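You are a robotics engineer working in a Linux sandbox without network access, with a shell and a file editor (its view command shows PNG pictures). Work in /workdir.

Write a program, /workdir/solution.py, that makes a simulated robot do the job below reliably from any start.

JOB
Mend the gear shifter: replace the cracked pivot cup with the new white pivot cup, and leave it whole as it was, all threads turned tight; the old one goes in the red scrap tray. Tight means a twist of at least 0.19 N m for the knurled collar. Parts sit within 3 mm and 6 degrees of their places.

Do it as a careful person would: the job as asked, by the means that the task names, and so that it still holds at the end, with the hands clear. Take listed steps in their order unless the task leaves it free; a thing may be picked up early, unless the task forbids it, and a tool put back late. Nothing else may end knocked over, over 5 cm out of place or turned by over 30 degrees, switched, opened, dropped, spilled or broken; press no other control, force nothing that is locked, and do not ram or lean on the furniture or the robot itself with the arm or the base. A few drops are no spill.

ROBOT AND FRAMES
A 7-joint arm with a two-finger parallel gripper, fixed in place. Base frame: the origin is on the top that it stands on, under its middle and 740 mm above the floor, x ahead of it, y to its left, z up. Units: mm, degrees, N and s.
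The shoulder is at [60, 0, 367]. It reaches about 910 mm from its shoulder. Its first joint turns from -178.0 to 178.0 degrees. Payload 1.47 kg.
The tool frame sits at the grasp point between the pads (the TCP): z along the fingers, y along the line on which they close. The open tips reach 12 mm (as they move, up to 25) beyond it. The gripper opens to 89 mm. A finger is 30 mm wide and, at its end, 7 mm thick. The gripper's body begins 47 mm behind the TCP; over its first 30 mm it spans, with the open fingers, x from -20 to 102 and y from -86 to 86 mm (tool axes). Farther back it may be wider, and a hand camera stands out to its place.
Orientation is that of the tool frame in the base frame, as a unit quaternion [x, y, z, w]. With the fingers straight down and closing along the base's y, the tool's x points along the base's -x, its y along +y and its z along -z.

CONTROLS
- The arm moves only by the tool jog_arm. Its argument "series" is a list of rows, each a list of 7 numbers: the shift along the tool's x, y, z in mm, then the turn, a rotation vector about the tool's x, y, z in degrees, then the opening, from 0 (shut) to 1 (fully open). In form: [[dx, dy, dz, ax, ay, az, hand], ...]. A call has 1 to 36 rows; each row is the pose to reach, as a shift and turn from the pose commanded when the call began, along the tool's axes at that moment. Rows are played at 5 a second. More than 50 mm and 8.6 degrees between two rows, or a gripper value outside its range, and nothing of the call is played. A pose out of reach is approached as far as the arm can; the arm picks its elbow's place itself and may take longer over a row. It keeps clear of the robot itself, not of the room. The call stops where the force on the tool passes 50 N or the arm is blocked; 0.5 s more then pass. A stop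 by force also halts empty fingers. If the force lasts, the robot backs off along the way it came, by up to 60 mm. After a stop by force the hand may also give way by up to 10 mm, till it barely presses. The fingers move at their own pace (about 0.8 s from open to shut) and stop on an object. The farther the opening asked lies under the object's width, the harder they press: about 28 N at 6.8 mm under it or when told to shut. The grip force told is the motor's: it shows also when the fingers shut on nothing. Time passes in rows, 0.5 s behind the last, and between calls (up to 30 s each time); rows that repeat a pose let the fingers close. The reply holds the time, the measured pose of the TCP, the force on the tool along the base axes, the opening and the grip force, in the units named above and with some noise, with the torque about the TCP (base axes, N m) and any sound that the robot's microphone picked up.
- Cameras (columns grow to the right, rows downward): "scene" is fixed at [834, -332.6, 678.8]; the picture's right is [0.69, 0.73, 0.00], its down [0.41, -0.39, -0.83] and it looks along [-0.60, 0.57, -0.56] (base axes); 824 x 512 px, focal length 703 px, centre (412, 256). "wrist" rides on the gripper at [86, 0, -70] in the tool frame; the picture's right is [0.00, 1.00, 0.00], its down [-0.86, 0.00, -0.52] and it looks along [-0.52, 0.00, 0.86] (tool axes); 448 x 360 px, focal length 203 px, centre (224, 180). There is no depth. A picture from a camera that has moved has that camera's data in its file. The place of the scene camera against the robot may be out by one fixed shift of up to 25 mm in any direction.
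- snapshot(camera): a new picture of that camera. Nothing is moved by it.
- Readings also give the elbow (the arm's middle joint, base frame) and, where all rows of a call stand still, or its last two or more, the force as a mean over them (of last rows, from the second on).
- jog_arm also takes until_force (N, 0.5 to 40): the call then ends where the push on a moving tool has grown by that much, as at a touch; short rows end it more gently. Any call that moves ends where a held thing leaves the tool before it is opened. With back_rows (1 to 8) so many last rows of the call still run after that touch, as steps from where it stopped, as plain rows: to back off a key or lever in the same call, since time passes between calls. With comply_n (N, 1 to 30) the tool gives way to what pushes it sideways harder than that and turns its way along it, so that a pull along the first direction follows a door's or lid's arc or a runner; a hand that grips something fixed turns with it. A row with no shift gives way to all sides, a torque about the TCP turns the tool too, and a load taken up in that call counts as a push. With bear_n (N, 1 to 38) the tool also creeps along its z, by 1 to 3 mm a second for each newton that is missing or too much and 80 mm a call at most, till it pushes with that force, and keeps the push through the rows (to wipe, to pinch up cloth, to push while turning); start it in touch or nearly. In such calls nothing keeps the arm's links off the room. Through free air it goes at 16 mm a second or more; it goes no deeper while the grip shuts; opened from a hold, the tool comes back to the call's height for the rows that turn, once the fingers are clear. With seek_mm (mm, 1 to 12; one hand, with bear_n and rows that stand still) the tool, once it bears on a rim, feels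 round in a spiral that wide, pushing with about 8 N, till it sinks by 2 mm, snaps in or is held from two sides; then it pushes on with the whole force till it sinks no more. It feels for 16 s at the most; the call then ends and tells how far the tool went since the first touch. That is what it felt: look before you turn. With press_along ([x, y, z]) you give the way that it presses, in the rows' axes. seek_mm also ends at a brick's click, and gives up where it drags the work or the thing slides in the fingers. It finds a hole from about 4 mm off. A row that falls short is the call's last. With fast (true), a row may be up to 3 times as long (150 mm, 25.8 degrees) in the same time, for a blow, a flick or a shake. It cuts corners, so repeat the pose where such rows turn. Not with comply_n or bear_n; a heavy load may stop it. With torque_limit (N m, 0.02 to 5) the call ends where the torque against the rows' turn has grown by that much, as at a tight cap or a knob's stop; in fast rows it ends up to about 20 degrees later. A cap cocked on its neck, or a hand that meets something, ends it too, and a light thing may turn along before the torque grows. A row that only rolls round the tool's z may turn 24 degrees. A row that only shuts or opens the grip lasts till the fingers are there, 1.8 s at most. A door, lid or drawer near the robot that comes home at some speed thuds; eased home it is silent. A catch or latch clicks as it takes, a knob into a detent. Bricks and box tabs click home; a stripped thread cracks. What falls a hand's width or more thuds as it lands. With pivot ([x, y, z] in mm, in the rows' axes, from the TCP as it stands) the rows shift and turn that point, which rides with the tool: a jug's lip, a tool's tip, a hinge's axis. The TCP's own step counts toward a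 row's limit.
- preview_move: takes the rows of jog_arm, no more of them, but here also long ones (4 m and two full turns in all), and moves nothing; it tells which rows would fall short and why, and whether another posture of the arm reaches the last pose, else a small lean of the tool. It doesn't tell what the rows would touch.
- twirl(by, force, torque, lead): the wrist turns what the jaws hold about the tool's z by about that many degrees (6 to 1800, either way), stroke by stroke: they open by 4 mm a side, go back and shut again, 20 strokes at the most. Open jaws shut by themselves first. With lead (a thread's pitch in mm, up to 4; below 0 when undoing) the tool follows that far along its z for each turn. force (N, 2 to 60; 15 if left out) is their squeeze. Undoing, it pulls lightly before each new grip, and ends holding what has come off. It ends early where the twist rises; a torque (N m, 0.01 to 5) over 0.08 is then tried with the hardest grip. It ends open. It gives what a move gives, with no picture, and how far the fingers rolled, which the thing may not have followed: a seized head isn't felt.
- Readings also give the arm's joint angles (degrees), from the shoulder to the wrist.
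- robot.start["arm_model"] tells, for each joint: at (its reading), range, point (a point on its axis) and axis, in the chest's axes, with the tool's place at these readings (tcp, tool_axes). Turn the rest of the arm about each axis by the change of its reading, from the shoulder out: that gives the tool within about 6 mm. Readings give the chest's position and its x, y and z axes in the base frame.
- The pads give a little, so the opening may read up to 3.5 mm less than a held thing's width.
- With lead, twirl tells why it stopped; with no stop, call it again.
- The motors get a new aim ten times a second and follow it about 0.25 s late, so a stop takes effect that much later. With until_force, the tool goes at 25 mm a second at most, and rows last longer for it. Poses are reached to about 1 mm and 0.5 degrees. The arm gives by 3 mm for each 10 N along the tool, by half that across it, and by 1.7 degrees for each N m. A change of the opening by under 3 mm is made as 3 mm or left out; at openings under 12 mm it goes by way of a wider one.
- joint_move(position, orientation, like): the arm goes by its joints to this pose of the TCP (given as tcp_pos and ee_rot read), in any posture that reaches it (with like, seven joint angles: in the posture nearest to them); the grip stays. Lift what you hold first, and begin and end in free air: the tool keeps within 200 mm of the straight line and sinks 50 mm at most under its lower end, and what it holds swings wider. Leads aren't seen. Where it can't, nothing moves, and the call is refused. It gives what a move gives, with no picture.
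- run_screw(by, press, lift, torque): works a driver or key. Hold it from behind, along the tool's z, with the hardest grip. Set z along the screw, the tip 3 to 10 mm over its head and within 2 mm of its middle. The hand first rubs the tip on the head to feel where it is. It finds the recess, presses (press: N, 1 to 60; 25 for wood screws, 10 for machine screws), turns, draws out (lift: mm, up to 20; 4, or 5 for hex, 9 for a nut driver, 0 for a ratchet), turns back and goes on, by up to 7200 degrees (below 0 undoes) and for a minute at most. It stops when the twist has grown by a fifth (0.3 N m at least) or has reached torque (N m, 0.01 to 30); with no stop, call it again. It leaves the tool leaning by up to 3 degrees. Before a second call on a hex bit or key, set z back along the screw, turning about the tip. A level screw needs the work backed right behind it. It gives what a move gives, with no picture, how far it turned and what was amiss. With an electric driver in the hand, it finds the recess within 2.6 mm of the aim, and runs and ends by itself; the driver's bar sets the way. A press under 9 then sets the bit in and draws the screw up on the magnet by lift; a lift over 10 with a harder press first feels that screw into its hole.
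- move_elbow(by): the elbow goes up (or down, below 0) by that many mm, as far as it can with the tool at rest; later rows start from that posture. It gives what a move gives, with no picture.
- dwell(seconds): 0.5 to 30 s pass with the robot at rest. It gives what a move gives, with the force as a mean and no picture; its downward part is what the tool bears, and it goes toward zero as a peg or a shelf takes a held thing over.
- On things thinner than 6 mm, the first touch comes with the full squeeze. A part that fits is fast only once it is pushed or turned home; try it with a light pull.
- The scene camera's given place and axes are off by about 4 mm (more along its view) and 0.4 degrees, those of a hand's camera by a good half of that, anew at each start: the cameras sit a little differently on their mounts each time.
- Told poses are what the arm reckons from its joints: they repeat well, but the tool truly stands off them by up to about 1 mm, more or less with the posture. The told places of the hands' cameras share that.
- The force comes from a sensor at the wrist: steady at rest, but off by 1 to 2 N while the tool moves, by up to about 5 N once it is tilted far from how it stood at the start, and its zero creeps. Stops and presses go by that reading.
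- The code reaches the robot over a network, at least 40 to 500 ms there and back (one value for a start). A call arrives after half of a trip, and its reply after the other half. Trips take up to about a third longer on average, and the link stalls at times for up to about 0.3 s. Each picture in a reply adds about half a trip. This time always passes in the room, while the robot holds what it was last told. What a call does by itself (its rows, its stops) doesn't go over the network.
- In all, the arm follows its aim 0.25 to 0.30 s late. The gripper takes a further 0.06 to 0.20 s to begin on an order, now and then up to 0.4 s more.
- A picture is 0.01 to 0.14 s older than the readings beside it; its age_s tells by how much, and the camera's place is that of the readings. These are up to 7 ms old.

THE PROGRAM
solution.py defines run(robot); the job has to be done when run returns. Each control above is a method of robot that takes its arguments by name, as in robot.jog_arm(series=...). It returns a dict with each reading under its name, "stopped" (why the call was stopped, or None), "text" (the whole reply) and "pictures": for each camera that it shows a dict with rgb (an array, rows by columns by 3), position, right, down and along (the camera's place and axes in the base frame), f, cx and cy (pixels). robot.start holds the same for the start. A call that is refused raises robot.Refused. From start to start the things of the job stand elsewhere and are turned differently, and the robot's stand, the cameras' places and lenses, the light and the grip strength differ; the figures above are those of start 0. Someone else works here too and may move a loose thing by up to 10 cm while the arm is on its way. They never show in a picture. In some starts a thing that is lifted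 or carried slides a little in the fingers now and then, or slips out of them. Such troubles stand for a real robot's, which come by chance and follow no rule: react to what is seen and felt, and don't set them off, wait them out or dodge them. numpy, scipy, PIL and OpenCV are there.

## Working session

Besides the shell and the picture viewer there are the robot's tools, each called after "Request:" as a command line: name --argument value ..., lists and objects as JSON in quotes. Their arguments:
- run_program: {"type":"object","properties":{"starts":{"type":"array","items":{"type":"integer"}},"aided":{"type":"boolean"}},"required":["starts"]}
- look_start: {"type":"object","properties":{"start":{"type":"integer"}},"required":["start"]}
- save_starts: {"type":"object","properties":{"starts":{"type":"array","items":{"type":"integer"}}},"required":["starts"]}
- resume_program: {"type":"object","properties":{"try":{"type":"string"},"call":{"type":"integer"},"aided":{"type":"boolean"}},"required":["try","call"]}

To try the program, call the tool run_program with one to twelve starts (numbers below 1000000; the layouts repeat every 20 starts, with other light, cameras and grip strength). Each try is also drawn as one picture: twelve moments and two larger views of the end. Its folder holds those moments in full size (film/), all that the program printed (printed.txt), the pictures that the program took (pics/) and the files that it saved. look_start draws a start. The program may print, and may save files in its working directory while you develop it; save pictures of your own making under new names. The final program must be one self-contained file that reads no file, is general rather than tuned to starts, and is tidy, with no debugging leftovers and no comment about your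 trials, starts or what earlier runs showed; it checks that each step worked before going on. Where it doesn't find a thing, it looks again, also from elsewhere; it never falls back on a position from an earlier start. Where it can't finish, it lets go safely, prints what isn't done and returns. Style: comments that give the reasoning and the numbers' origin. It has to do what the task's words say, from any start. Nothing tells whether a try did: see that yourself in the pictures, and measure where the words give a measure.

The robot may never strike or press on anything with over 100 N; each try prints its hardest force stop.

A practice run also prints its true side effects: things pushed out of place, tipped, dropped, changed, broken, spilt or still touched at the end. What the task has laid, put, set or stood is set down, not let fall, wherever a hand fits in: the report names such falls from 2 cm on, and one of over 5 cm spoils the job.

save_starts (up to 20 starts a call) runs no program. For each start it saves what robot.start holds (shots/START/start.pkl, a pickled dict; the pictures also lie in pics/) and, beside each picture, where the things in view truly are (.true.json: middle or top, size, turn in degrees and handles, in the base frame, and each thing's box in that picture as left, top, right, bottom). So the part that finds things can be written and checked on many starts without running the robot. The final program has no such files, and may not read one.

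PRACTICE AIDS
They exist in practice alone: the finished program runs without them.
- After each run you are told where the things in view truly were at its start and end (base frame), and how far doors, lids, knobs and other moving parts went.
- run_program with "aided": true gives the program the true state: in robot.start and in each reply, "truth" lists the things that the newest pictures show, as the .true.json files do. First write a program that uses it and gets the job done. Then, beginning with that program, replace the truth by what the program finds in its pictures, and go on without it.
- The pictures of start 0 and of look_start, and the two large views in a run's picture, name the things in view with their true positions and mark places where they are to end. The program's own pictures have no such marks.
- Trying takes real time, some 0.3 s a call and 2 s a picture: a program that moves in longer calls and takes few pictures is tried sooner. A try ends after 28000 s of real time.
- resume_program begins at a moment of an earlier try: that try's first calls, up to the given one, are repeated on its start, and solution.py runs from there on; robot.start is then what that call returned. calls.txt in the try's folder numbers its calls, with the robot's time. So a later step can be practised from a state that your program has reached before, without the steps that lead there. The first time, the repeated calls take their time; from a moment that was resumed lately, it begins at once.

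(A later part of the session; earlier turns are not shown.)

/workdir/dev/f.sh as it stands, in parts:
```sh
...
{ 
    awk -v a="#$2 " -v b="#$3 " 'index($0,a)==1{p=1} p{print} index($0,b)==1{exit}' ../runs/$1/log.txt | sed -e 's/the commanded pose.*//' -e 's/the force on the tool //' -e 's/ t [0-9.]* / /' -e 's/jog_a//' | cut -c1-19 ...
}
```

```bash
cd /workdir/dev && cat drops.py sum.py v.py t19.py sim.py t16.py u.py; grep -n ">>>" ../runs/018_start118/log.txt ../runs/018_start108/log.txt ../runs/018_start114/log.txt | cut -c1-200
```

```text
import sys,re,glob
NM={'dust boot':'rubber dust boot','collar':'knurled collar','lever':'shift lever','cracked cup':'cracked pivot cup','white cup':'white pivot cup'}
for f in sorted(sum([glob.glob('/workdir/runs/%s*/log.txt'%a) for a in sys.argv[1:]],[])):
    L=open(f).read().split('\n'); print(f.split('/')[-2]); part=None; snap=0
    for i,l in enumerate(L):
        m=re.match(r'  > pick (.*)',l)
        if m: part=m[1]
        m=re.search(r'^#(\d+) snap (\d+)',l)
        if m: snap=int(m[2])
        if 'slipped out' in l and l.startswith('>>>'):
            inj=[x for x in L[i-4:i] if 'INJECT' in x]; call=[x for x in L[i-4:i] if x[0]=='#'][-1].split()[0]
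            j=next((k for k in range(i+1,len(L)) if L[k].startswith('>>> Done') or L[k].startswith('>>> Att') or L[k].startswith('>>> Not')),len(L)-1)
            k=next((k for k in range(i,j) if L[k].startswith('  < inspect')),j)
            T=[x.strip()[2+len(NM.get(part,'')):] for x in L[i:k] if x.strip().startswith('T '+NM.get(part,'?'))]
            print('  ',call,'s%d'%snap,part,re.search(r'foot \d+',inj[0])[0] if inj else 'REAL','| T',T[-1] if T else '-','|',L[k][12:] if k<j else '-','| insp',sum(x.startswith('  < inspect') for x in L[i:j]),'|','ok' if 'Done' in L[j] else L[j][22:60])
import sys,re,glob,collections
Q=collections.defaultdict(list)
for f in sorted(sum([glob.glob('/workdir/runs/%s*/log.txt'%a) for a in sys.argv[1:]],[])):
    L=open(f).read().split('\n'); r=f.split('/')[-2]; ev=[]; step=0; gaps=[]; tz=[]; fmax=0
    for i,l in enumerate(L):
        if l.startswith('>>> Done'): step+=1
        m=re.match(r'   FIT (.*) (\d+) views .* q (\S+)',l)
        if m: Q[(m[1],min(int(m[2]),6),step)].append((float(m[3]),r[4:]))
        m=re.search(r'tight (\d+)',l)
        if m and int(m[1])>14: gaps.append('%d:%s'%(step,m[1]))
        if l.startswith('  > straighten'): ev.append('straighten%d'%step)
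        if 'bear_n' in l: ev.append('seek%d'%step)
        if l.startswith('  > search'): ev.append('search%d:%s'%(step,l[11:]))
        if l.startswith('>>> Att') or l.startswith('>>> Not') or 'REFUSED' in l: ev.append('[%d %s]'%(step,l[22:70]))
        if 'out of reach' in l and l[0]=='#': ev.append('short%d'%step)
        if l.startswith('  > let_go collar') and step==7: tz+=re.findall(r'Tz (\S+)',L[i-1])
        if l.startswith('   CAL'): Q[('cal',0,0)].append((float(l.split()[-1]),r[4:]))
        m=re.search(r' F (\[.*?\])',l)
        if m: fmax=max(fmax,sum(x*x for x in eval(m[1]))**.5)
    print(r,'steps',step,'Tz',*tz,'F %.0f'%fmax,'gaps',*gaps,'|',*ev)
for k in sorted(Q): v=sorted(Q[k]); print(k,len(v),'med',v[len(v)//2][0],v[:3])
from u import *
import sys
ims=[]; n=4; k=1
for a in sys.argv[1:]:
    if a[0]=='n': n=int(a[1:]); continue
    if a[0]=='k': k=float(a[1:]); continue
    run,ids=a.split(':'); D=snaps(run)['snaps']
    for i in ids.split(','):
        for j in (range(int(i.split('..')[0]),int(i.split('..')[1])+1) if '..' in i else [int(i)]):
            im=D[j]['pic']['rgb']; kk=k*448/im.shape[1]; im=cv2.resize(im,None,fx=kk,fy=kk,interpolation=cv2.INTER_AREA if kk<1 else cv2.INTER_CUBIC)
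            cv2.putText(im,str(j),(3,14),0,0.5,(0,255,0)); ims.append(im)
tile(ims,n)
# dry run of righting a fallen lever at random places
exec(open('sim.py').read().split("for s in map(int")[0])
rng=np.random.default_rng(int(sys.argv[1]))
for s in map(int,sys.argv[1:]):
  for rep in range(3):
    F,j=surveyed(seen[s]); j.arm=DryArm(j); j.held=None
    j.old_cup.pose=j.seated(j.old_cup); j.collar.pose=j.boot.pose=j.lever.pose=None
    j.sight=lambda t:True; j.search=lambda t:t.found_at(t.pose)
    while True:
        k=rng.random(); c=at_height(j.housing.pose.origin*k+(1-k)*j.holder.pose.origin+rng.normal(0,50,3),13); A=about_z(rng.random()*360)@turn([88,0,0]); p=Pose(c-64*A[:,2],A)
        if distance_to(j.known()+[j.table_edge],p.apply(j.lever.points)).min()>0: break
    j.lever.mark.pose=p@Pose([0,0,62]); j.lever.found_at(p); t=time.time(); o=[]
    try:
        j.take(j.lever); o.append('lean %.0f right %.0f'%(yaw_and_lean(j.arm.aim.axes)[1][1],j.righting_lean(j.grip))); o.append(j.stand_lever()); o.append('roll %.0f q %s'%(roll_of(j.arm.aim),j.arm.joints.round()))
    except Failed as e: o.append(e)
    print(s,c.round(),'gap %.0f'%distance_to(j.known([j.lever]),p.apply([[0,0,95]])).min(),*o,'elb %.0f'%max([r[0] for r in j.arm.rec]),'!'*any(len(r)==2 for r in j.arm.rec),'%.0fs'%(time.time()-t),flush=True)
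# kinematic dry run of the whole job on surveyed layouts: reports elbow overhang along all rows
from core import *
class DryArm(Arm):
    def __init__(s,j):
        s.j=j; a=j.arm; s.__dict__.update({k:v for k,v in a.__dict__.items()}); s.rec=[]
    def _go(s,p):
        s.aim=s.pose=p; s.height=p.origin[2]; q=s.j.kinematics.solve(p)
        if q is not None: s.joints=q
        return q
    def _play(s,poses,make_up=True,**o):
        for p in poses[::2]+poses[-1:]:
            q=s._go(p)
            if q is None: s.rec.append((-1,p.origin)); continue
            c=s.j.kinematics.elbow(q); s.rec.append((78-s.j.elbow_room(c),p.origin,c))
        s.width=s.opening
        return False
    def set_posture(s,p,q): s._go(p); return True
    def grip(s,w): s.opening=0; s.width=s.held_width=w; return True
    def rest(s,t=1): pass
if os.environ.get("V"):
    _rm=roomiest
    def roomiest(o,g):
        b=_rm(o,g); print("   PLAN",(b.origin.round().tolist(),"roll %.0f"%roll_of(b),yaw_and_lean(b.axes)[1].round().tolist()) if isinstance(b,Pose) else [round(x) for x in b],"tight %.0f"%g(b)); return b
    import core; core.roomiest=roomiest
seen=pickle.load(open('/tmp/seen.pkl','rb'))
for s in map(int,sys.argv[1:]) if sys.argv[1:] else range(20):
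    F,j=surveyed(seen[s]); j.arm=DryArm(j); j.held=None
    for p in (j.old_cup,j.lever,j.collar,j.boot): p.pose=Pose(at_height(j.housing.pose.origin,p.seat))
    j.sight=lambda t:True; j.search=lambda t:None; j.unscrew=lambda:j.arm.roll_to(-STROKE); j.screw=lambda:None
    o=[]; t=time.time()
    for f,p in ((j.remove,j.boot),(j.remove,j.collar),(j.remove,j.lever),(j.scrap,j.old_cup),(j.install,j.new_cup),(j.install,j.lever),(j.install,j.collar),(j.install,j.boot)):
        j.arm.rec=[]
        try: f(p)
        except Failed as e: o.append('FAIL '+str(e)); break
        m=max(j.arm.rec,key=lambda r:r[0]); o.append('%.0f'%m[0]+('@%s e%s'%(m[1].round().astype(int),m[2][:2].round().astype(int)) if m[0]>5 else '')+'!'*any(len(r)==2 for r in j.arm.rec))
    print(s,*o,'%.0fs'%(time.time()-t),flush=True)
from core import *
S=pickle.load(open('/tmp/set.pkl','rb')); ims=[]
for i in eval(sys.argv[1]):
    c=S[i]; j,t,V=case(c); V=[v.past(j.look_alikes(t)) for v in V]; T=np.array(c['T']['centre']); t0=time.time()
    pl=np.mean([v.hand.origin for v in V],0); pl=t.centre() if flat_distance(t.centre(),pl)<130 else pl
    p,q,*sl=j.measure(t,V,pl)
    if sl: t=sl[0] if isinstance(sl[0],Thing) else Lever(sl[0])
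    for v in V:
        v.raw=(v.raw*(.6+.4*v.free[...,None])).astype(np.uint8)
        im=draw(v,(t,p),k=1.5,crop=t.centre(p)); cv2.putText(im,'%d q%.2f'%(i,q),(2,12),0,.4,(0,255,0)); ims.append(im)
tile(ims,6)
import pickle,json,numpy as np,cv2,glob
from PIL import Image
from scipy.spatial.transform import Rotation as Rot
def start(s): return pickle.load(open(f'/workdir/shots/{s}/start.pkl','rb'))
def truth(s):
    T={}
    for c in ('scene','wrist'):
        for t in json.load(open(f'/workdir/shots/{s}/pics/000_{c}.true.json'))['things']: T[t['name']]=t
    return T
def pic(f):
    d=json.load(open(f[:-4]+'.json')); d={k:np.array(v) if isinstance(v,list) else v for k,v in d.items()}; d['rgb']=np.array(Image.open(f).convert('RGB')); return d
def proj(p,X):
    d=np.array(X,float)-p['position']; z=d@p['along']
    return np.stack([p['cx']+p['f']*(d@p['right'])/z,p['cy']+p['f']*(d@p['down'])/z],-1)
def ray(p,u,v): return p['along']+p['right']*(u-p['cx'])/p['f']+p['down']*(v-p['cy'])/p['f']
def hit(p,u,v,z):
    r=ray(p,u,v); return p['position']+r*(z-p['position'][2])/r[2]
def Rz(a): return Rot.from_euler('z',a,degrees=True).as_matrix()
class Canvas:
    def __init__(s,p,k=2): s.p=p; s.k=k; s.im=cv2.resize(p['rgb'],None,fx=k,fy=k,interpolation=cv2.INTER_CUBIC)
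    def line(s,X,c=(0,255,0),closed=False):
        X=np.array(X,float)
        if ((X-s.p['position'])@s.p['along']).min()<5: return
        cv2.polylines(s.im,[((proj(s.p,X)*s.k-.5)*16).astype(np.int32)],closed,c,1,cv2.LINE_AA,4)
    def box(s,lo,hi,R=np.eye(3),t=np.zeros(3),c=(0,255,0)):
        q=[(lo[0],lo[1]),(hi[0],lo[1]),(hi[0],hi[1]),(lo[0],hi[1])]
        for z in (lo[2],hi[2]): s.line(np.array([(*a,z) for a in q])@R.T+t,c,True)
        for a in q: s.line(np.array([(*a,lo[2]),(*a,hi[2])])@R.T+t,c)
    def circ(s,r,z,R=np.eye(3),t=np.zeros(3),c=(0,255,0)):
        a=np.linspace(0,2*np.pi,60); s.line(np.c_[r*np.cos(a),r*np.sin(a),z+0*a]@R.T+t,c)
    def ball(s,X,r,c=(255,255,0)):
        u=proj(s.p,X)*s.k; z=(X-s.p['position'])@s.p['along']
        if z>20: cv2.circle(s.im,tuple(int(v) for v in u),int(r*s.p['f']/z*s.k),c,1,cv2.LINE_AA)
def tile(ims,n,f='/workdir/dev/a.png'):
    h=max(i.shape[0] for i in ims); w=max(i.shape[1] for i in ims)
    W=np.zeros((h*((len(ims)+n-1)//n),w*min(n,len(ims)),3),np.uint8)
    for k,i in enumerate(ims):
        if i.ndim==2: i=np.dstack([i]*3)
        W[k//n*h:k//n*h+i.shape[0],k%n*w:k%n*w+i.shape[1]]=i
    Image.fromarray(W).save(f)
def snaps(run):
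    return pickle.load(open(glob.glob(f'/workdir/runs/{run}/snaps.pkl')[0],'rb'))
../runs/018_start118/log.txt:55:>>> Done: find the shifter, the white cup and the tray.
../runs/018_start118/log.txt:68:>>> INJECT dust boot foot 164 [381.1, 90.1, 190.2]
../runs/018_start118/log.txt:71:>>> Attempt 1 failed: the part slipped out of the fingers.
../runs/018_start118/log.txt:106:>>> Done: take off the dust boot.
../runs/018_start118/log.txt:168:>>> INJECT collar foot 96 [462.3, 148.8, 142.9]
../runs/018_start118/log.txt:171:>>> Attempt 1 failed: the part slipped out of the fingers.
../runs/018_start118/log.txt:242:>>> Attempt 2 failed: the arm fell short (the force on the tool passed its limit at 50 N (the readings are from after the stop); the commanded pose is now the measured
../runs/018_start118/log.txt:326:>>> Done: unscrew the collar.
../runs/018_start118/log.txt:362:>>> Done: lift out the lever with its seat ring.
../runs/018_start118/log.txt:387:>>> INJECT cracked cup foot 67 [59.8, 362.2, 112.2]
../runs/018_start118/log.txt:390:>>> Attempt 1 failed: the part slipped out of the fingers.
../runs/018_start118/log.txt:450:>>> Done: put the cracked cup in the scrap tray.
../runs/018_start118/log.txt:534:>>> INJECT white cup foot 119 [380.2, 90.0, 163.7]
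../runs/018_start118/log.txt:537:>>> Attempt 1 failed: the part slipped out of the fingers.
../runs/018_start118/log.txt:572:>>> Done: put in the white cup.
../runs/018_start118/log.txt:588:>>> INJECT lever foot 80 [649.3, 109.2, 185.2]
../runs/018_start118/log.txt:591:>>> Attempt 1 failed: the part slipped out of the fingers.
../runs/018_start118/log.txt:654:>>> Done: put back the lever with its seat ring.
../runs/018_start118/log.txt:673:>>> INJECT collar foot 96 [485.8, 168.2, 143.0]
../runs/018_start118/log.txt:676:>>> Attempt 1 failed: the part slipped out of the fingers.
../runs/018_start118/log.txt:882:>>> Done: screw the collar on tight.
../runs/018_start118/log.txt:901:>>> INJECT dust boot foot 60 [542.2, 0.3, 86.0]
../runs/018_start118/log.txt:904:>>> Attempt 1 failed: the part slipped out of the fingers.
../runs/018_start118/log.txt:962:>>> Done: put back the dust boot.
../runs/018_start118/log.txt:965:>>> cpu 112 snaps 97
../runs/018_start108/log.txt:54:>>> Done: find the shifter, the white cup and the tray.
../runs/018_start108/log.txt:77:>>> Attempt 1 failed: the part slipped out of the fingers.
../runs/018_start108/log.txt:134:>>> Done: take off the dust boot.
../runs/018_start108/log.txt:196:>>> INJECT collar foot 196 [0.4, -379.4, 243.2]
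../runs/018_start108/log.txt:199:>>> Attempt 1 failed: the part slipped out of the fingers.
../runs/018_start108/log.txt:293:>>> Done: unscrew the collar.
../runs/018_start108/log.txt:329:>>> Done: lift out the lever with its seat ring.
../runs/018_start108/log.txt:361:>>> Done: put the cracked cup in the scrap tray.
../runs/018_start108/log.txt:393:>>> Done: put in the white cup.
../runs/018_start108/log.txt:428:>>> Done: put back the lever with its seat ring.
../runs/018_start108/log.txt:496:>>> Done: screw the collar on tight.
../runs/018_start108/log.txt:515:>>> INJECT dust boot foot 156 [52.5, -450.3, 182.0]
../runs/018_start108/log.txt:518:>>> Attempt 1 failed: the part slipped out of the fingers.
../runs/018_start108/log.txt:665:>>> Attempt 2 failed: the dust boot could not be gripped.
../runs/018_start108/log.txt:796:>>> Attempt 3 failed: the dust boot is nowhere to be seen.
../runs/018_start108/log.txt:890:>>> Attempt 4 failed: the dust boot is nowhere to be seen.
../runs/018_start108/log.txt:985:>>> Attempt 5 failed: the dust boot is nowhere to be seen.
../runs/018_start108/log.txt:986:>>> Not done: put back the dust boot.
../runs/018_start108/log.txt:989:>>> cpu 76 snaps 126
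../runs/018_start114/log.txt:54:>>> Done: find the shifter, the white cup and the tray.
../runs/018_start114/log.txt:82:>>> Done: take off the dust boot.
../runs/018_start114/log.txt:155:>>> Done: unscrew the collar.
../runs/018_start114/log.txt:194:>>> Done: lift out the lever with its seat ring.
../runs/018_start114/log.txt:214:>>> Attempt 1 failed: the part slipped out of the fingers.
../runs/018_start114/log.txt:246:>>> Attempt 2 failed: the hand has no room there.
../runs/018_start114/log.txt:275:>>> Attempt 3 failed: the hand has no room there.
../runs/018_start114/log.txt:304:>>> Attempt 4 failed: the hand has no room there.
../runs/018_start114/log.txt:333:>>> Attempt 5 failed: the hand has no room there.
../runs/018_start114/log.txt:334:>>> Not done: put the cracked cup in the scrap tray; put in the white cup; put back the lever with its seat ring; screw the collar on tight; put back the dust boot.
../runs/018_start114/log.txt:337:>>> cpu 58 snaps 42
```

```bash
cd /workdir/dev && sed -n 215,260p ../runs/018_start118/log.txt | sed -e 's/the commanded pose.*//' -e 's/the force on the tool //' -e 's/ t [0-9.]* / /' -e 's/jog_a//' | cut -c1-200; echo ------; sed -n 195,250p ../runs/018_start114/log.txt | sed -e 's/the commanded pose.*//' -e 's/the force on the tool //' -e 's/ t [0-9.]* / /' -e 's/jog_a//' | cut -c1-200
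```

```text
#144 joint  [614.5, 283.4, 177.6] yaw -53 lean -0 0 F [0.1, -0.3, 0.1] Tz 0.0 w 19.9 0.0 q [27, 39, 0, 87, 0, 54, -100]
#145 snap 23 wrist
   FIT collar 3 views [613.1, 283.8, 0.5] tilt 0.0 yaw 0 q 0.76
  < inspect True [613.3, 283.4, 36.0] tilt 180.0 yaw 25
  < search None [613.3, 283.4, 36.0] tilt 180.0 yaw 25
  > pick collar
#146   [614.4, 283.4, 178.3] yaw -53 lean -0 0 F [-0.11, -0.3, 0.05] Tz 0.0 w 71.2 0.1 q [27, 38, 0, 87, 0, 54, -100]
   PLAN ([620.6, 275.4, 43.8], 'roll 74', [0.0, -33.0, 0.0]) tight 10 1.0s
   PLAN [178, -100] tight 1 0.4s
#147   [620.7, 275.1, 178.0] yaw 132 lean -0 -33 F [0.5, -0.6, -0.1] Tz -0.01 w 71.2 0.1 q [26, 54, -18, 64, 43, 84, 48]
#148 joint  [620.8, 275.5, 178.2] yaw 132 lean -0 -33 F [0.5, -0.4, 0.0] Tz 0.0 w 71.2 0.2 q [15, 52, 1, 66, 29, 79, 54]
#149   [620.6, 275.7, 103.9] yaw 132 lean -0 -33 F [0.4, -0.6, 0.2] Tz -0.01 w 71.2 0.1 q [15, 60, 1, 66, 30, 73, 51]
#150 snap 24 wrist
   FIT collar 1 views [612.6, 283.8, 36.0] tilt 180.0 yaw 25 q 0.74
#151   [619.5, 275.3, 103.8] yaw 132 lean -0 -33 F [0.1, -0.5, 0.0] Tz -0.03 w 71.2 0.0 q [15, 59, 1, 66, 30, 73, 51]
#152  {'until_force': 4} [619.9, 275.4, 43.5] yaw 132 lean -0 -33 F [0.3, -0.6, 0.2] Tz -0.03 w 71.2 0.0 q [15, 67, 2, 62, 30, 69, 49]
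#153 snap 25 wrist
   FIT collar 1 views [611.8, 283.7, 36.0] tilt 180.0 yaw 25 q 0.68
#154   [619.3, 275.8, 43.8] yaw 132 lean -0 -33 F [0.4, -0.5, -0.1] Tz -0.02 w 71.2 0.0 q [15, 66, 2, 63, 30, 69, 49]
#155   [619.3, 275.8, 44.0] yaw 132 lean -0 -33 F [0.31, -0.51, 0.18] Tz 0.0 w 50.0 28.0 q [15, 66, 2, 63, 30, 69, 49]
#156  {'until_force': 15} [619.5, 275.7, 103.5] yaw 132 lean -0 -33 F [0.2, -0.7, -1.0] Tz -0.03 w 50.0 27.7 q [15, 59, 2, 66, 29, 73, 51]
  > park
   PLAN ([456.7, -56.0, 37.1], 'roll -79', [0.0, 55.0, -0.0]) tight 1 3.8s
   PLAN [227, 0] tight 0 0.1s
#157   [456.3, -55.7, 98.0] yaw -110 lean 0 55 F [0.1, -0.8, -0.5] Tz 0.0 w 50.0 27.5 q [-107, 76, 63, 136, -31, 36, -92]
#158 joint  [409.3, 18.1, 62.1] yaw -88 lean -1 55 F [0.5, -1.4, -0.7] Tz 0.02 w 50.0 28.2 q [-80, 54, 50, 138, 9, 37, -132] stops so far: 1, the hardest at 50 N stopped: passed its limit at 50 N (the
#159 dwell {'seconds': 1.0} [409.5, 18.1, 61.9] yaw -88 lean -1 55 F [0.07, -1.44, 0.07] Tz -0.02 w 50.0 27.7 q [-80, 54, 50, 138, 8, 36, -132] stops so far: 1, the hardest at 50 N
>>> Attempt 2 failed: the arm fell short (passed its limit at 50 N (the readings are from after the stop); 
  > regroup
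#160  {'until_force': 15} [409.3, 18.3, 121.7] yaw -89 lean -1 54 F [0.3, -0.9, -0.7] Tz 0.0 w 50.0 28.1 q [-88, 45, 60, 141, 14, 42, -130] stops so far: 1, the hardest at 50 N
  > park
   PLAN ([664.7, -37.5, 37.1], 'roll -92', [0.0, 55.0, -0.0]) tight 4 4.0s
   PLAN [227, 0] tight 0 0.1s
#161   [665.1, -36.9, 95.9] yaw -91 lean -0 55 F [0.1, -1.1, -0.6] Tz -0.03 w 50.0 28.3 q [-50, 73, 47, 74, 6, 65, -115] stops so far: 1, the hardest at 50 N
#162 joint  [664.6, -37.4, 97.8] yaw -91 lean 0 55 F [0.2, -1.0, -0.4] Tz -0.01 w 50.0 27.8 q [-23, 62, 3, 72, 49, 78, -134] stops so far: 1, the hardest at 50 N
  > lower
#163   [664.4, -37.3, 97.3] yaw -91 lean 0 55 F [0.08, -1.08, -0.59] Tz -0.01 w 50.0 27.4 q [-23, 62, 3, 72, 49, 78, -134] stops so far: 1, the hardest at 50 N
#164  {'until_force': 4} [665.4, -37.2, 35.7] yaw -91 lean 0 55 F [-0.1, -1.2, 0.4] Tz 0.01 w 50.0 27.4 q [-23, 71, 4, 65, 48, 76, -136] stops so far: 1, the hardest at 50 N stopped in row 27: changed
  > let_go collar
#165   [665.4, -37.2, 35.7] yaw -91 lean 0 55 F [0.15, -1.08, 0.13] Tz -0.01 w 71.2 0.1 q [-23, 71, 4, 65, 48, 76, -136] stops so far: 1, the hardest at 50 N
#166   [664.3, -37.1, 101.7] yaw -91 lean 0 55 F [0.1, -0.9, 0.0] Tz -0.01 w 71.2 0.0 q [-24, 61, 4, 72, 48, 78, -134] stops so far: 1, the hardest at 50 N
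  > search collar
  > inspect collar
   PLAN ([665.2, -12.1, 135.3], 'roll -100', [0.0, 0.0, 0.0]) tight 0 0.1s
   PLAN [135, 0] tight 0 0.0s
#167   [665.4, -11.7, 135.1] yaw -81 lean 0 -0 F [-0.2, -0.6, 0.1] Tz -0.01 w 71.2 0.0 q [12, 41, -16, 93, 14, 48, -109] stops so far: 1, the hardest at 50 N
------
  > pick cracked cup
#127   [467.8, -311.5, 184.0] yaw 143 lean 0 0 F [0.15, 0.19, 0.01] Tz 0.0 w 51.2 0.0 q [-37, 19, -1, 118, 0, 43, 0]
   PLAN ([262.5, -135.0, 111.0], 'roll 0', [0.0, 0.0, 0.0]) tight 2 0.2s
   PLAN [183, 0] tight 0 0.1s
#128   [262.0, -134.3, 182.9] yaw 146 lean -0 0 F [0.2, 0.6, -0.4] Tz 0.0 w 51.2 0.2 q [-34, -32, 0, 172, 0, 40, 0]
#129 joint  [262.3, -134.6, 182.9] yaw 146 lean -0 -0 F [0.1, 0.2, -0.2] Tz 0.0 w 51.2 0.0 q [-34, -32, 0, 172, 0, 40, 0]
#130   [262.5, -134.8, 171.3] yaw 146 lean -0 -0 F [-0.1, 0.3, 0.0] Tz 0.01 w 51.2 0.1 q [-34, -29, 0, 173, 0, 36, 0]
#131 snap 20 wrist
      T red scrap tray [226.0, 283.0, 15.0] -45.0 0 [0.0, 30.0]
   FIT cracked cup 1 views [262.5, -135.0, 68.2] tilt 0.0 yaw 0 q 0.59
#132   [262.7, -134.8, 171.4] yaw 146 lean -0 -0 F [-0.18, 0.13, 0.13] Tz 0.0 w 51.2 0.1 q [-34, -29, 0, 173, 0, 36, 0]
#133  {'until_force': 4} [262.7, -135.1, 111.1] yaw 146 lean -0 -0 F [0.0, 0.2, 0.1] Tz 0.01 w 51.2 0.1 q [-34, -11, 0, 174, 0, 16, 0]
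#134   [262.7, -135.1, 111.3] yaw 146 lean -0 -0 F [0.09, 0.13, 0.13] Tz 0.0 w 51.2 0.0 q [-34, -11, 0, 174, 0, 16, 0]
#135   [262.7, -135.1, 111.3] yaw 146 lean -0 -0 F [0.07, 0.15, 0.28] Tz 0.0 w 29.9 27.8 q [-34, -11, 0, 174, 0, 16, 0]
#136  {'until_force': 15} [262.2, -134.8, 170.8] yaw 146 lean -0 -0 F [-0.3, 0.3, -0.3] Tz 0.0 w 29.9 28.4 q [-34, -29, 0, 173, 0, 36, 0]
   PLAN ([246.6, 264.2, 49.0], 'roll 0', [0.0, 0.0, 0.0]) tight 17 5.2s
   PLAN [272, 0] tight 2 0.4s
#137   [249.0, 196.7, 201.7] yaw -134 lean -0 -1 F [-0.1, -0.3, -0.3] Tz 0.0 w 0.0 22.7 q [21, -30, 28, 165, 19, 45, -14] heard: thud stopped in row 22: the held thing left the tool; 
#138 dwell {'seconds': 1.0} [249.4, 197.1, 202.2] yaw -134 lean -0 -0 F [0.06, 0.07, -0.02] Tz 0.0 w 0.0 22.2 q [21, -30, 28, 165, 19, 45, -14]
>>> Attempt 1 failed: the part slipped out of the fingers.
  > regroup
#139   [249.4, 197.1, 202.1] yaw -134 lean -0 -0 F [0.03, 0.09, -0.01] Tz 0.0 w 20.0 0.0 q [21, -30, 28, 165, 19, 45, -14]
#140   [248.9, 197.0, 215.1] yaw -134 lean -0 -0 F [0.1, -0.2, -0.2] Tz 0.0 w 20.0 0.0 q [22, -33, 27, 164, 19, 48, -14]
#141 dwell {'seconds': 3} [248.9, 196.9, 214.9] yaw -134 lean -0 -0 F [0.04, 0.09, -0.05] Tz 0.0 w 20.0 0.1 q [22, -33, 27, 164, 19, 48, -14]
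  > search cracked cup
  > inspect cracked cup
   PLAN ([249.3, 196.9, 124.5], 'roll 100', [0.0, 0.0, 0.0]) tight 6 0.1s
   PLAN [250, 0] tight 0 0.2s
#142   [249.5, 197.0, 250.0] yaw 126 lean 0 0 F [-0.1, 0.0, 0.1] Tz 0.0 w 20.0 0.1 q [2, -47, 44, 159, 34, 63, 72]
#143 joint  [249.7, 196.6, 249.9] yaw 126 lean 0 -0 F [0.3, 0.3, 0.2] Tz 0.0 w 20.0 0.1 q [44, -35, 2, 161, 1, 54, 99]
#144   [248.6, 196.1, 124.2] yaw 126 lean 0 0 F [0.1, 0.2, 0.1] Tz 0.0 w 20.0 0.0 q [43, -10, 4, 169, 2, 20, 99]
#145 snap 21 wrist
      T cracked pivot cup [281.0, 202.0, 15.0] -86.0 0 [0.0, 29.0]
   PLAN ([249.3, 196.9, 124.5], 'roll 0', [0.0, 0.0, 0.0]) tight 6 0.1s
   PLAN [230, 0] tight 0 0.3s
#146   [249.1, 196.9, 229.2] yaw -134 lean -0 0 F [-0.2, 0.1, 0.0] Tz 0.0 w 20.0 0.0 q [64, -34, -18, 163, -14, 50, 10]
#147 joint  [249.3, 196.8, 229.2] yaw -134 lean -0 0 F [-0.2, 0.1, -0.1] Tz 0.01 w 20.0 0.1 q [46, -32, 0, 163, 0, 49, 0]
#148   [248.8, 196.7, 124.5] yaw -134 lean -0 -0 F [-0.2, 0.1, 0.1] Tz 0.0 w 20.0 0.0 q [45, -10, 1, 169, 0, 21, 0]
#149 snap 22 wrist
   PLAN ([249.3, 196.9, 124.5], 'roll -100', [0.0, 0.0, 0.0]) tight 1 0.1s
   PLAN [230, 0] tight 0 0.4s
#150   [249.3, 196.9, 229.1] yaw -34 lean -0 -0 F [0.0, 0.5, 0.0] Tz 0.0 w 20.0 0.0 q [65, -34, -20, 163, -14, 50, -89]
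#151 joint  [249.4, 196.9, 229.3] yaw -34 lean -0 -0 F [0.0, 0.3, 0.0] Tz 0.01 w 20.0 0.1 q [46, -32, 0, 163, 0, 49, -100]
#152   [249.2, 196.3, 124.4] yaw -34 lean 0 -0 F [-0.2, 0.2, 0.1] Tz 0.01 w 20.0 0.1 q [47, -9, -1, 169, 0, 21, -100]
#153 snap 23 wrist
   FIT cracked cup 3 views [281.0, 202.1, 0.4] tilt 0.0 yaw 0 q 0.63
  < inspect True [281.0, 202.1, 0.0] tilt 0.0 yaw -14
  < search None [281.0, 202.1, 0.0] tilt 0.0 yaw -14
  > pick cracked cup
#154   [249.2, 196.6, 124.7] yaw -34 lean -0 -0 F [0.03, 0.19, 0.19] Tz 0.01 w 50.7 0.0 q [47, -10, 0, 169, -1, 20, -100]
   PLAN none
>>> Attempt 2 failed: the hand has no room there.
  > regroup
#155   [249.2, 196.6, 124.7] yaw -34 lean -0 -0 F [-0.03, 0.15, 0.2] Tz 0.0 w 70.7 0.1 q [47, -10, 0, 169, -1, 20, -100]
#156   [248.7, 196.7, 215.4] yaw -34 lean -0 -0 F [0.0, 0.2, 0.1] Tz 0.0 w 70.7 0.0 q [47, -30, 0, 165, 0, 45, -99]
  > review
```

```bash
cd /workdir/dev && sed -n 560,668p ../runs/018_start108/log.txt | sed -e 's/the commanded pose.*//' -e 's/the force on the tool //' -e 's/ t [0-9.]* / /' -e 's/jog_a//' | cut -c1-170
```

```text
#362 joint  [214.0, -493.3, 479.9] yaw 7 lean -0 -0 F [0.2, -0.2, 0.2] Tz -0.01 w 20.2 0.0 q [-73, 9, 0, 81, 0, 90, 100]
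#363   [213.9, -493.7, 137.7] yaw 7 lean -0 -0 F [-0.1, -0.1, -0.2] Tz -0.01 w 20.2 0.1 q [-69, 25, -4, 118, 3, 38, 98]
#364 snap 52 wrist
   PLAN ([214.0, -493.4, 188.1], 'roll 0', [0.0, 0.0, 0.0]) tight 0 0.1s
   PLAN [188, 0] tight 0 0.1s
#365   [214.6, -493.4, 188.0] yaw 107 lean 0 -0 F [0.1, -0.4, 0.3] Tz -0.02 w 20.2 0.0 q [-84, 20, 12, 116, -6, 44, 4]
#366 joint  [213.8, -493.5, 188.3] yaw 107 lean 0 -0 F [0.1, -0.2, 0.3] Tz -0.02 w 20.2 0.1 q [-71, 19, -1, 116, 1, 44, 0]
#367 snap 53 wrist
   PLAN ([214.0, -493.4, 188.1], 'roll -100', [0.0, 0.0, 0.0]) tight 0 0.1s
   PLAN [188, 0] tight 1 0.1s
#368   [213.9, -494.0, 187.8] yaw -153 lean -0 0 F [-0.2, 0.0, 0.3] Tz -0.02 w 20.2 0.0 q [-84, 20, 12, 116, -5, 44, -96]
#369 joint  [214.4, -493.6, 188.5] yaw -153 lean -0 0 F [-0.2, -0.1, 0.3] Tz -0.02 w 20.2 0.1 q [-72, 19, -1, 116, 1, 44, -100]
#370 snap 54 wrist
   FIT dust boot 3 views [222.2, -491.5, 16.7] tilt 0.0 yaw 0 q 0.73
  < inspect True [226.8, -492.0, 19.8] tilt 45.4 yaw 174
  < search None [226.8, -492.0, 19.8] tilt 45.4 yaw 174
  > pick dust boot
#371   [214.2, -493.5, 188.1] yaw -153 lean -0 0 F [-0.01, -0.14, 0.32] Tz -0.02 w 73.4 0.0 q [-72, 19, -1, 116, 1, 44, -100]
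   PLAN ([200.0, -489.3, 46.5], 'roll -68', [0.0, 45.0, 0.0]) tight 5 0.1s
   PLAN [188, 0] tight 0 0.1s
#372   [199.8, -489.1, 188.1] yaw 174 lean -0 45 F [-0.7, 0.6, -0.1] Tz -0.07 w 73.4 0.1 q [-96, 20, 8, 123, 61, 50, -130]
#373 joint  [199.7, -489.3, 188.3] yaw 174 lean -0 45 F [-0.9, 0.4, -0.1] Tz -0.07 w 73.4 0.1 q [-89, 20, 0, 123, 63, 52, -131]
#374   [199.8, -489.5, 110.7] yaw 174 lean -0 45 F [-1.0, 0.3, 0.0] Tz -0.06 w 73.4 0.1 q [-90, 31, 2, 120, 69, 48, -140]
#375 snap 55 wrist
   FIT dust boot 1 views [226.3, -491.8, 19.8] tilt 45.4 yaw 175 q 0.83
#376   [199.4, -488.9, 110.8] yaw 174 lean -0 45 F [-0.9, 0.4, 0.1] Tz -0.06 w 73.4 0.0 q [-90, 31, 2, 120, 69, 48, -140]
#377  {'until_force': 4} [199.2, -489.2, 46.5] yaw 174 lean -0 45 F [-0.7, 0.6, 0.2] Tz -0.08 w 73.4 0.0 q [-90, 41, 3, 116, 74, 45, -148]
#378 snap 56 wrist
   FIT dust boot 1 views [225.8, -492.1, 19.8] tilt 45.4 yaw 175 q 0.78
#379   [199.3, -489.1, 46.8] yaw 174 lean -0 45 F [-0.7, 0.5, 0.3] Tz -0.07 w 73.4 0.1 q [-90, 41, 3, 116, 74, 45, -148]
#380   [198.2, -490.9, 48.8] yaw 174 lean -0 45 F [-1.31, 0.29, 2.08] Tz -0.05 w 42.1 24.4 q [-90, 41, 2, 116, 74, 45, -148]
#381   [199.1, -489.4, 46.2] yaw 174 lean -0 45 F [-1.04, 0.33, 0.89] Tz -0.07 w 74.2 0.0 q [-90, 41, 3, 116, 74, 45, -148]
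#382   [199.8, -488.7, 110.9] yaw 174 lean -0 45 F [-0.8, 0.4, 0.0] Tz -0.07 w 74.2 0.0 q [-89, 31, 1, 121, 70, 48, -141]
#383   [199.6, -489.1, 111.0] yaw 174 lean -0 45 F [-0.74, 0.36, 0.11] Tz -0.06 w 74.2 0.2 q [-89, 31, 1, 121, 70, 48, -141]
   PLAN ([199.0, -489.6, 46.5], 'roll -69', [0.0, 45.0, 0.0]) tight 5 0.1s
   PLAN [146, 0] tight 0 0.0s
#384   [199.1, -489.4, 145.9] yaw 175 lean 0 45 F [-0.8, 0.3, 0.0] Tz -0.05 w 74.2 0.1 q [-89, 26, 0, 122, 66, 50, -136]
#385 joint  [199.1, -489.4, 145.9] yaw 175 lean 0 45 F [-0.8, 0.3, 0.0] Tz -0.05 w 74.2 0.0 q [-89, 26, 0, 122, 66, 50, -136]
#386   [198.7, -490.4, 110.6] yaw 175 lean 0 45 F [-0.7, 0.4, 0.2] Tz -0.06 w 74.2 0.0 q [-89, 31, 0, 120, 69, 48, -140]
#387 snap 57 wrist
      T rubber dust boot [214.0, -493.0, 35.0] -89.0 46 [-2.0, 72.0]
      T leaflet [340.0, -400.0, 133.0] -98.0 0 [0.0, 265.0]
   FIT dust boot 1 views [229.1, -493.9, 19.8] tilt 45.4 yaw 176 q 0.82
#388   [202.5, -491.5, 110.4] yaw 175 lean 0 45 F [-0.9, 0.3, -0.1] Tz -0.05 w 74.2 0.1 q [-89, 32, 1, 120, 69, 48, -140]
#389  {'until_force': 4} [202.3, -491.7, 46.9] yaw 175 lean 0 45 F [-0.7, 0.6, -0.1] Tz -0.09 w 74.2 0.2 q [-91, 42, 3, 115, 73, 45, -147]
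#390 snap 58 wrist
   FIT dust boot 1 views [228.8, -493.9, 19.8] tilt 45.4 yaw 176 q 0.79
#391   [202.2, -491.5, 46.9] yaw 175 lean 0 45 F [-0.6, 0.4, 0.3] Tz -0.06 w 74.2 0.1 q [-91, 42, 3, 115, 73, 45, -147]
#392   [201.8, -492.4, 48.1] yaw 175 lean -0 45 F [-1.26, 0.63, 2.75] Tz -0.07 w 43.6 21.8 q [-91, 42, 4, 115, 73, 45, -147]
#393   [201.6, -492.5, 48.4] yaw 175 lean -0 45 F [-0.88, 0.37, 0.36] Tz -0.06 w 73.4 0.0 q [-91, 41, 3, 115, 73, 45, -147]
#394   [202.6, -491.2, 110.8] yaw 175 lean -0 45 F [-0.8, 0.3, 0.1] Tz -0.06 w 73.4 0.1 q [-90, 32, 2, 120, 69, 48, -140]
#395   [202.5, -491.4, 110.5] yaw 175 lean -0 45 F [-0.75, 0.34, 0.1] Tz -0.06 w 73.4 0.1 q [-90, 32, 2, 120, 69, 48, -140]
   PLAN ([201.9, -492.3, 46.5], 'roll -70', [-0.0, 45.0, -0.0]) tight 7 0.1s
   PLAN [146, 0] tight 0 0.0s
#396   [202.2, -491.9, 145.3] yaw 176 lean 0 45 F [-0.4, 0.5, -0.1] Tz -0.08 w 73.4 0.0 q [-89, 27, 1, 120, 64, 51, -136]
#397 joint  [201.8, -491.9, 145.8] yaw 176 lean 0 45 F [-0.7, 0.3, 0.2] Tz -0.06 w 73.4 0.2 q [-89, 27, 1, 120, 64, 51, -136]
#398   [202.2, -492.3, 110.8] yaw 176 lean 0 45 F [-0.8, 0.3, 0.5] Tz -0.06 w 73.4 0.0 q [-90, 32, 1, 119, 67, 49, -140]
#399 snap 59 wrist
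      T rubber dust boot [216.0, -494.0, 35.0] -90.0 46 [-3.0, 73.0]
      T leaflet [341.0, -400.0, 133.0] -98.0 0 [0.0, 265.0]
   FIT dust boot 1 views [230.8, -495.0, 19.8] tilt 45.4 yaw 175 q 0.81
#400   [204.6, -492.7, 110.6] yaw 176 lean 0 45 F [-0.8, 0.4, 0.3] Tz -0.07 w 73.4 0.0 q [-89, 32, 2, 118, 67, 49, -140]
#401  {'until_force': 4} [203.9, -492.7, 46.5] yaw 176 lean 0 45 F [-0.8, 0.4, 0.2] Tz -0.07 w 73.4 0.1 q [-90, 42, 3, 114, 72, 46, -147]
#402 snap 60 wrist
   FIT dust boot 1 views [230.5, -495.3, 19.8] tilt 45.4 yaw 175 q 0.78
#403   [203.1, -493.2, 46.6] yaw 176 lean 0 45 F [-0.8, 0.5, 0.0] Tz -0.08 w 73.4 0.0 q [-90, 42, 2, 114, 71, 46, -147]
#404   [203.2, -494.3, 48.2] yaw 177 lean -0 45 F [-1.16, 0.37, 2.54] Tz -0.1 w 42.1 21.2 q [-90, 42, 3, 114, 72, 46, -147]
#405   [204.1, -493.7, 46.5] yaw 176 lean -0 45 F [-0.98, 0.31, 0.73] Tz -0.06 w 74.5 0.1 q [-90, 42, 2, 114, 72, 46, -147]
#406   [203.3, -492.1, 110.5] yaw 176 lean -0 45 F [-0.9, 0.5, 0.1] Tz -0.08 w 74.5 0.1 q [-89, 32, 1, 119, 67, 49, -140]
#407   [203.6, -492.8, 110.9] yaw 176 lean -0 45 F [-0.74, 0.29, 0.06] Tz -0.07 w 74.5 0.0 q [-89, 32, 1, 119, 67, 49, -140]
   PLAN ([203.6, -493.0, 46.5], 'roll -69', [0.0, 45.0, 0.0]) tight 8 0.1s
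   PLAN [146, 0] tight 0 0.0s
#408   [204.1, -492.8, 146.0] yaw 175 lean 0 45 F [-0.8, 0.4, 0.1] Tz -0.06 w 74.5 0.0 q [-88, 26, 0, 121, 66, 50, -135]
#409 joint  [204.1, -492.8, 146.1] yaw 175 lean 0 45 F [-0.9, 0.2, 0.1] Tz -0.05 w 74.5 0.1 q [-88, 26, 0, 121, 66, 50, -135]
#410   [203.5, -493.9, 110.4] yaw 175 lean 0 45 F [-0.9, 0.3, 0.3] Tz -0.06 w 74.5 0.0 q [-88, 32, 1, 119, 69, 48, -140]
#411 snap 61 wrist
      T rubber dust boot [220.0, -496.0, 35.0] -89.0 45 [-2.0, 72.0]
      T leaflet [345.0, -400.0, 133.0] -97.0 0 [0.0, 265.0]
   FIT dust boot 1 views [234.6, -496.6, 19.8] tilt 45.4 yaw 178 q 0.80
#412   [208.2, -494.5, 110.5] yaw 175 lean 0 45 F [-0.9, 0.5, 0.1] Tz -0.08 w 74.5 0.0 q [-88, 32, 1, 119, 69, 48, -139]
#413  {'until_force': 4} [207.7, -494.7, 46.8] yaw 175 lean 0 45 F [-0.9, 0.4, 0.1] Tz -0.07 w 74.5 0.1 q [-90, 42, 4, 115, 73, 44, -146]
#414 snap 62 wrist
   FIT dust boot 1 views [234.5, -496.4, 19.8] tilt 45.4 yaw 178 q 0.77
#415   [207.7, -494.6, 46.9] yaw 175 lean 0 45 F [-0.9, 0.2, -0.1] Tz -0.05 w 74.5 0.0 q [-90, 42, 4, 115, 73, 44, -146]
#416   [207.0, -495.4, 48.3] yaw 175 lean -0 45 F [-1.32, 0.73, 2.56] Tz -0.04 w 43.2 21.2 q [-90, 42, 4, 115, 73, 44, -146]
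#417   [207.7, -494.7, 46.5] yaw 175 lean -0 45 F [-1.01, 0.49, 0.82] Tz -0.06 w 73.4 0.0 q [-90, 42, 4, 115, 73, 44, -147]
#418   [207.4, -494.1, 111.1] yaw 175 lean -0 45 F [-0.9, 0.3, -0.2] Tz -0.05 w 73.4 0.0 q [-90, 32, 2, 119, 69, 47, -140]
#419   [207.3, -494.2, 110.8] yaw 175 lean -0 45 F [-0.87, 0.31, -0.02] Tz -0.05 w 73.4 0.1 q [-90, 32, 2, 119, 69, 47, -140]
   PLAN ([207.6, -495.4, 46.5], 'roll -71', [0.0, 45.0, -0.0]) tight 16 0.3s
   PLAN [146, 0] tight 0 0.0s
#420   [207.9, -494.9, 146.2] yaw 178 lean -0 45 F [-0.8, 0.5, 0.1] Tz -0.09 w 73.4 0.0 q [-89, 28, 1, 119, 63, 52, -136]
#421 joint  [208.0, -495.0, 146.2] yaw 178 lean -0 45 F [-1.0, 0.3, -0.2] Tz -0.06 w 73.4 0.1 q [-91, 28, 3, 119, 62, 51, -135]
#422   [208.0, -495.7, 110.9] yaw 178 lean -0 45 F [-0.9, 0.5, 0.3] Tz -0.08 w 73.4 0.0 q [-91, 33, 4, 117, 65, 49, -139]
#423 snap 63 wrist
      T rubber dust boot [222.0, -497.0, 35.0] -89.0 45 [-2.0, 72.0]
      T leaflet [346.0, -400.0, 133.0] -97.0 0 [0.0, 265.0]
   FIT dust boot 1 views [236.9, -497.8, 19.8] tilt 45.4 yaw 177 q 0.79
#424   [209.6, -497.1, 110.7] yaw 178 lean -0 45 F [-1.1, 0.3, -0.1] Tz -0.06 w 73.4 0.0 q [-91, 33, 4, 117, 65, 49, -139]
#425  {'until_force': 4} [210.1, -496.7, 47.0] yaw 178 lean -0 45 F [-0.8, 0.1, -0.1] Tz -0.04 w 73.4 0.1 q [-91, 43, 5, 113, 69, 46, -145]
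#426 snap 64 wrist
   FIT dust boot 1 views [236.3, -498.3, 19.8] tilt 45.4 yaw 177 q 0.78
#427   [209.7, -497.1, 46.8] yaw 178 lean -0 45 F [-0.9, 0.5, 0.0] Tz -0.08 w 73.4 0.1 q [-91, 43, 5, 113, 69, 46, -145]
#428   [209.2, -498.1, 48.4] yaw 178 lean -0 45 F [-1.03, 0.3, 2.21] Tz -0.08 w 43.2 22.2 q [-92, 43, 5, 113, 69, 46, -146]
#429   [209.8, -497.2, 46.6] yaw 178 lean -0 45 F [-0.99, 0.36, 0.78] Tz -0.08 w 74.5 0.1 q [-91, 43, 5, 113, 69, 45, -145]
#430   [210.3, -496.4, 110.5] yaw 178 lean -0 45 F [-0.8, 0.8, -0.4] Tz -0.12 w 74.2 0.1 q [-90, 33, 3, 117, 65, 48, -139]
>>> Attempt 2 failed: the dust boot could not be gripped.
  > regroup
#431   [210.4, -496.5, 111.0] yaw 178 lean -0 45 F [-0.9, 0.36, -0.09] Tz -0.08 w 88.9 0.2 q [-90, 33, 3, 117, 65, 49, -139]
#432   [209.6, -496.5, 215.8] yaw 178 lean -0 45 F [-0.5, 0.4, -0.1] Tz -0.09 w 88.9 0.0 q [-89, 19, 1, 120, 58, 56, -127]
```

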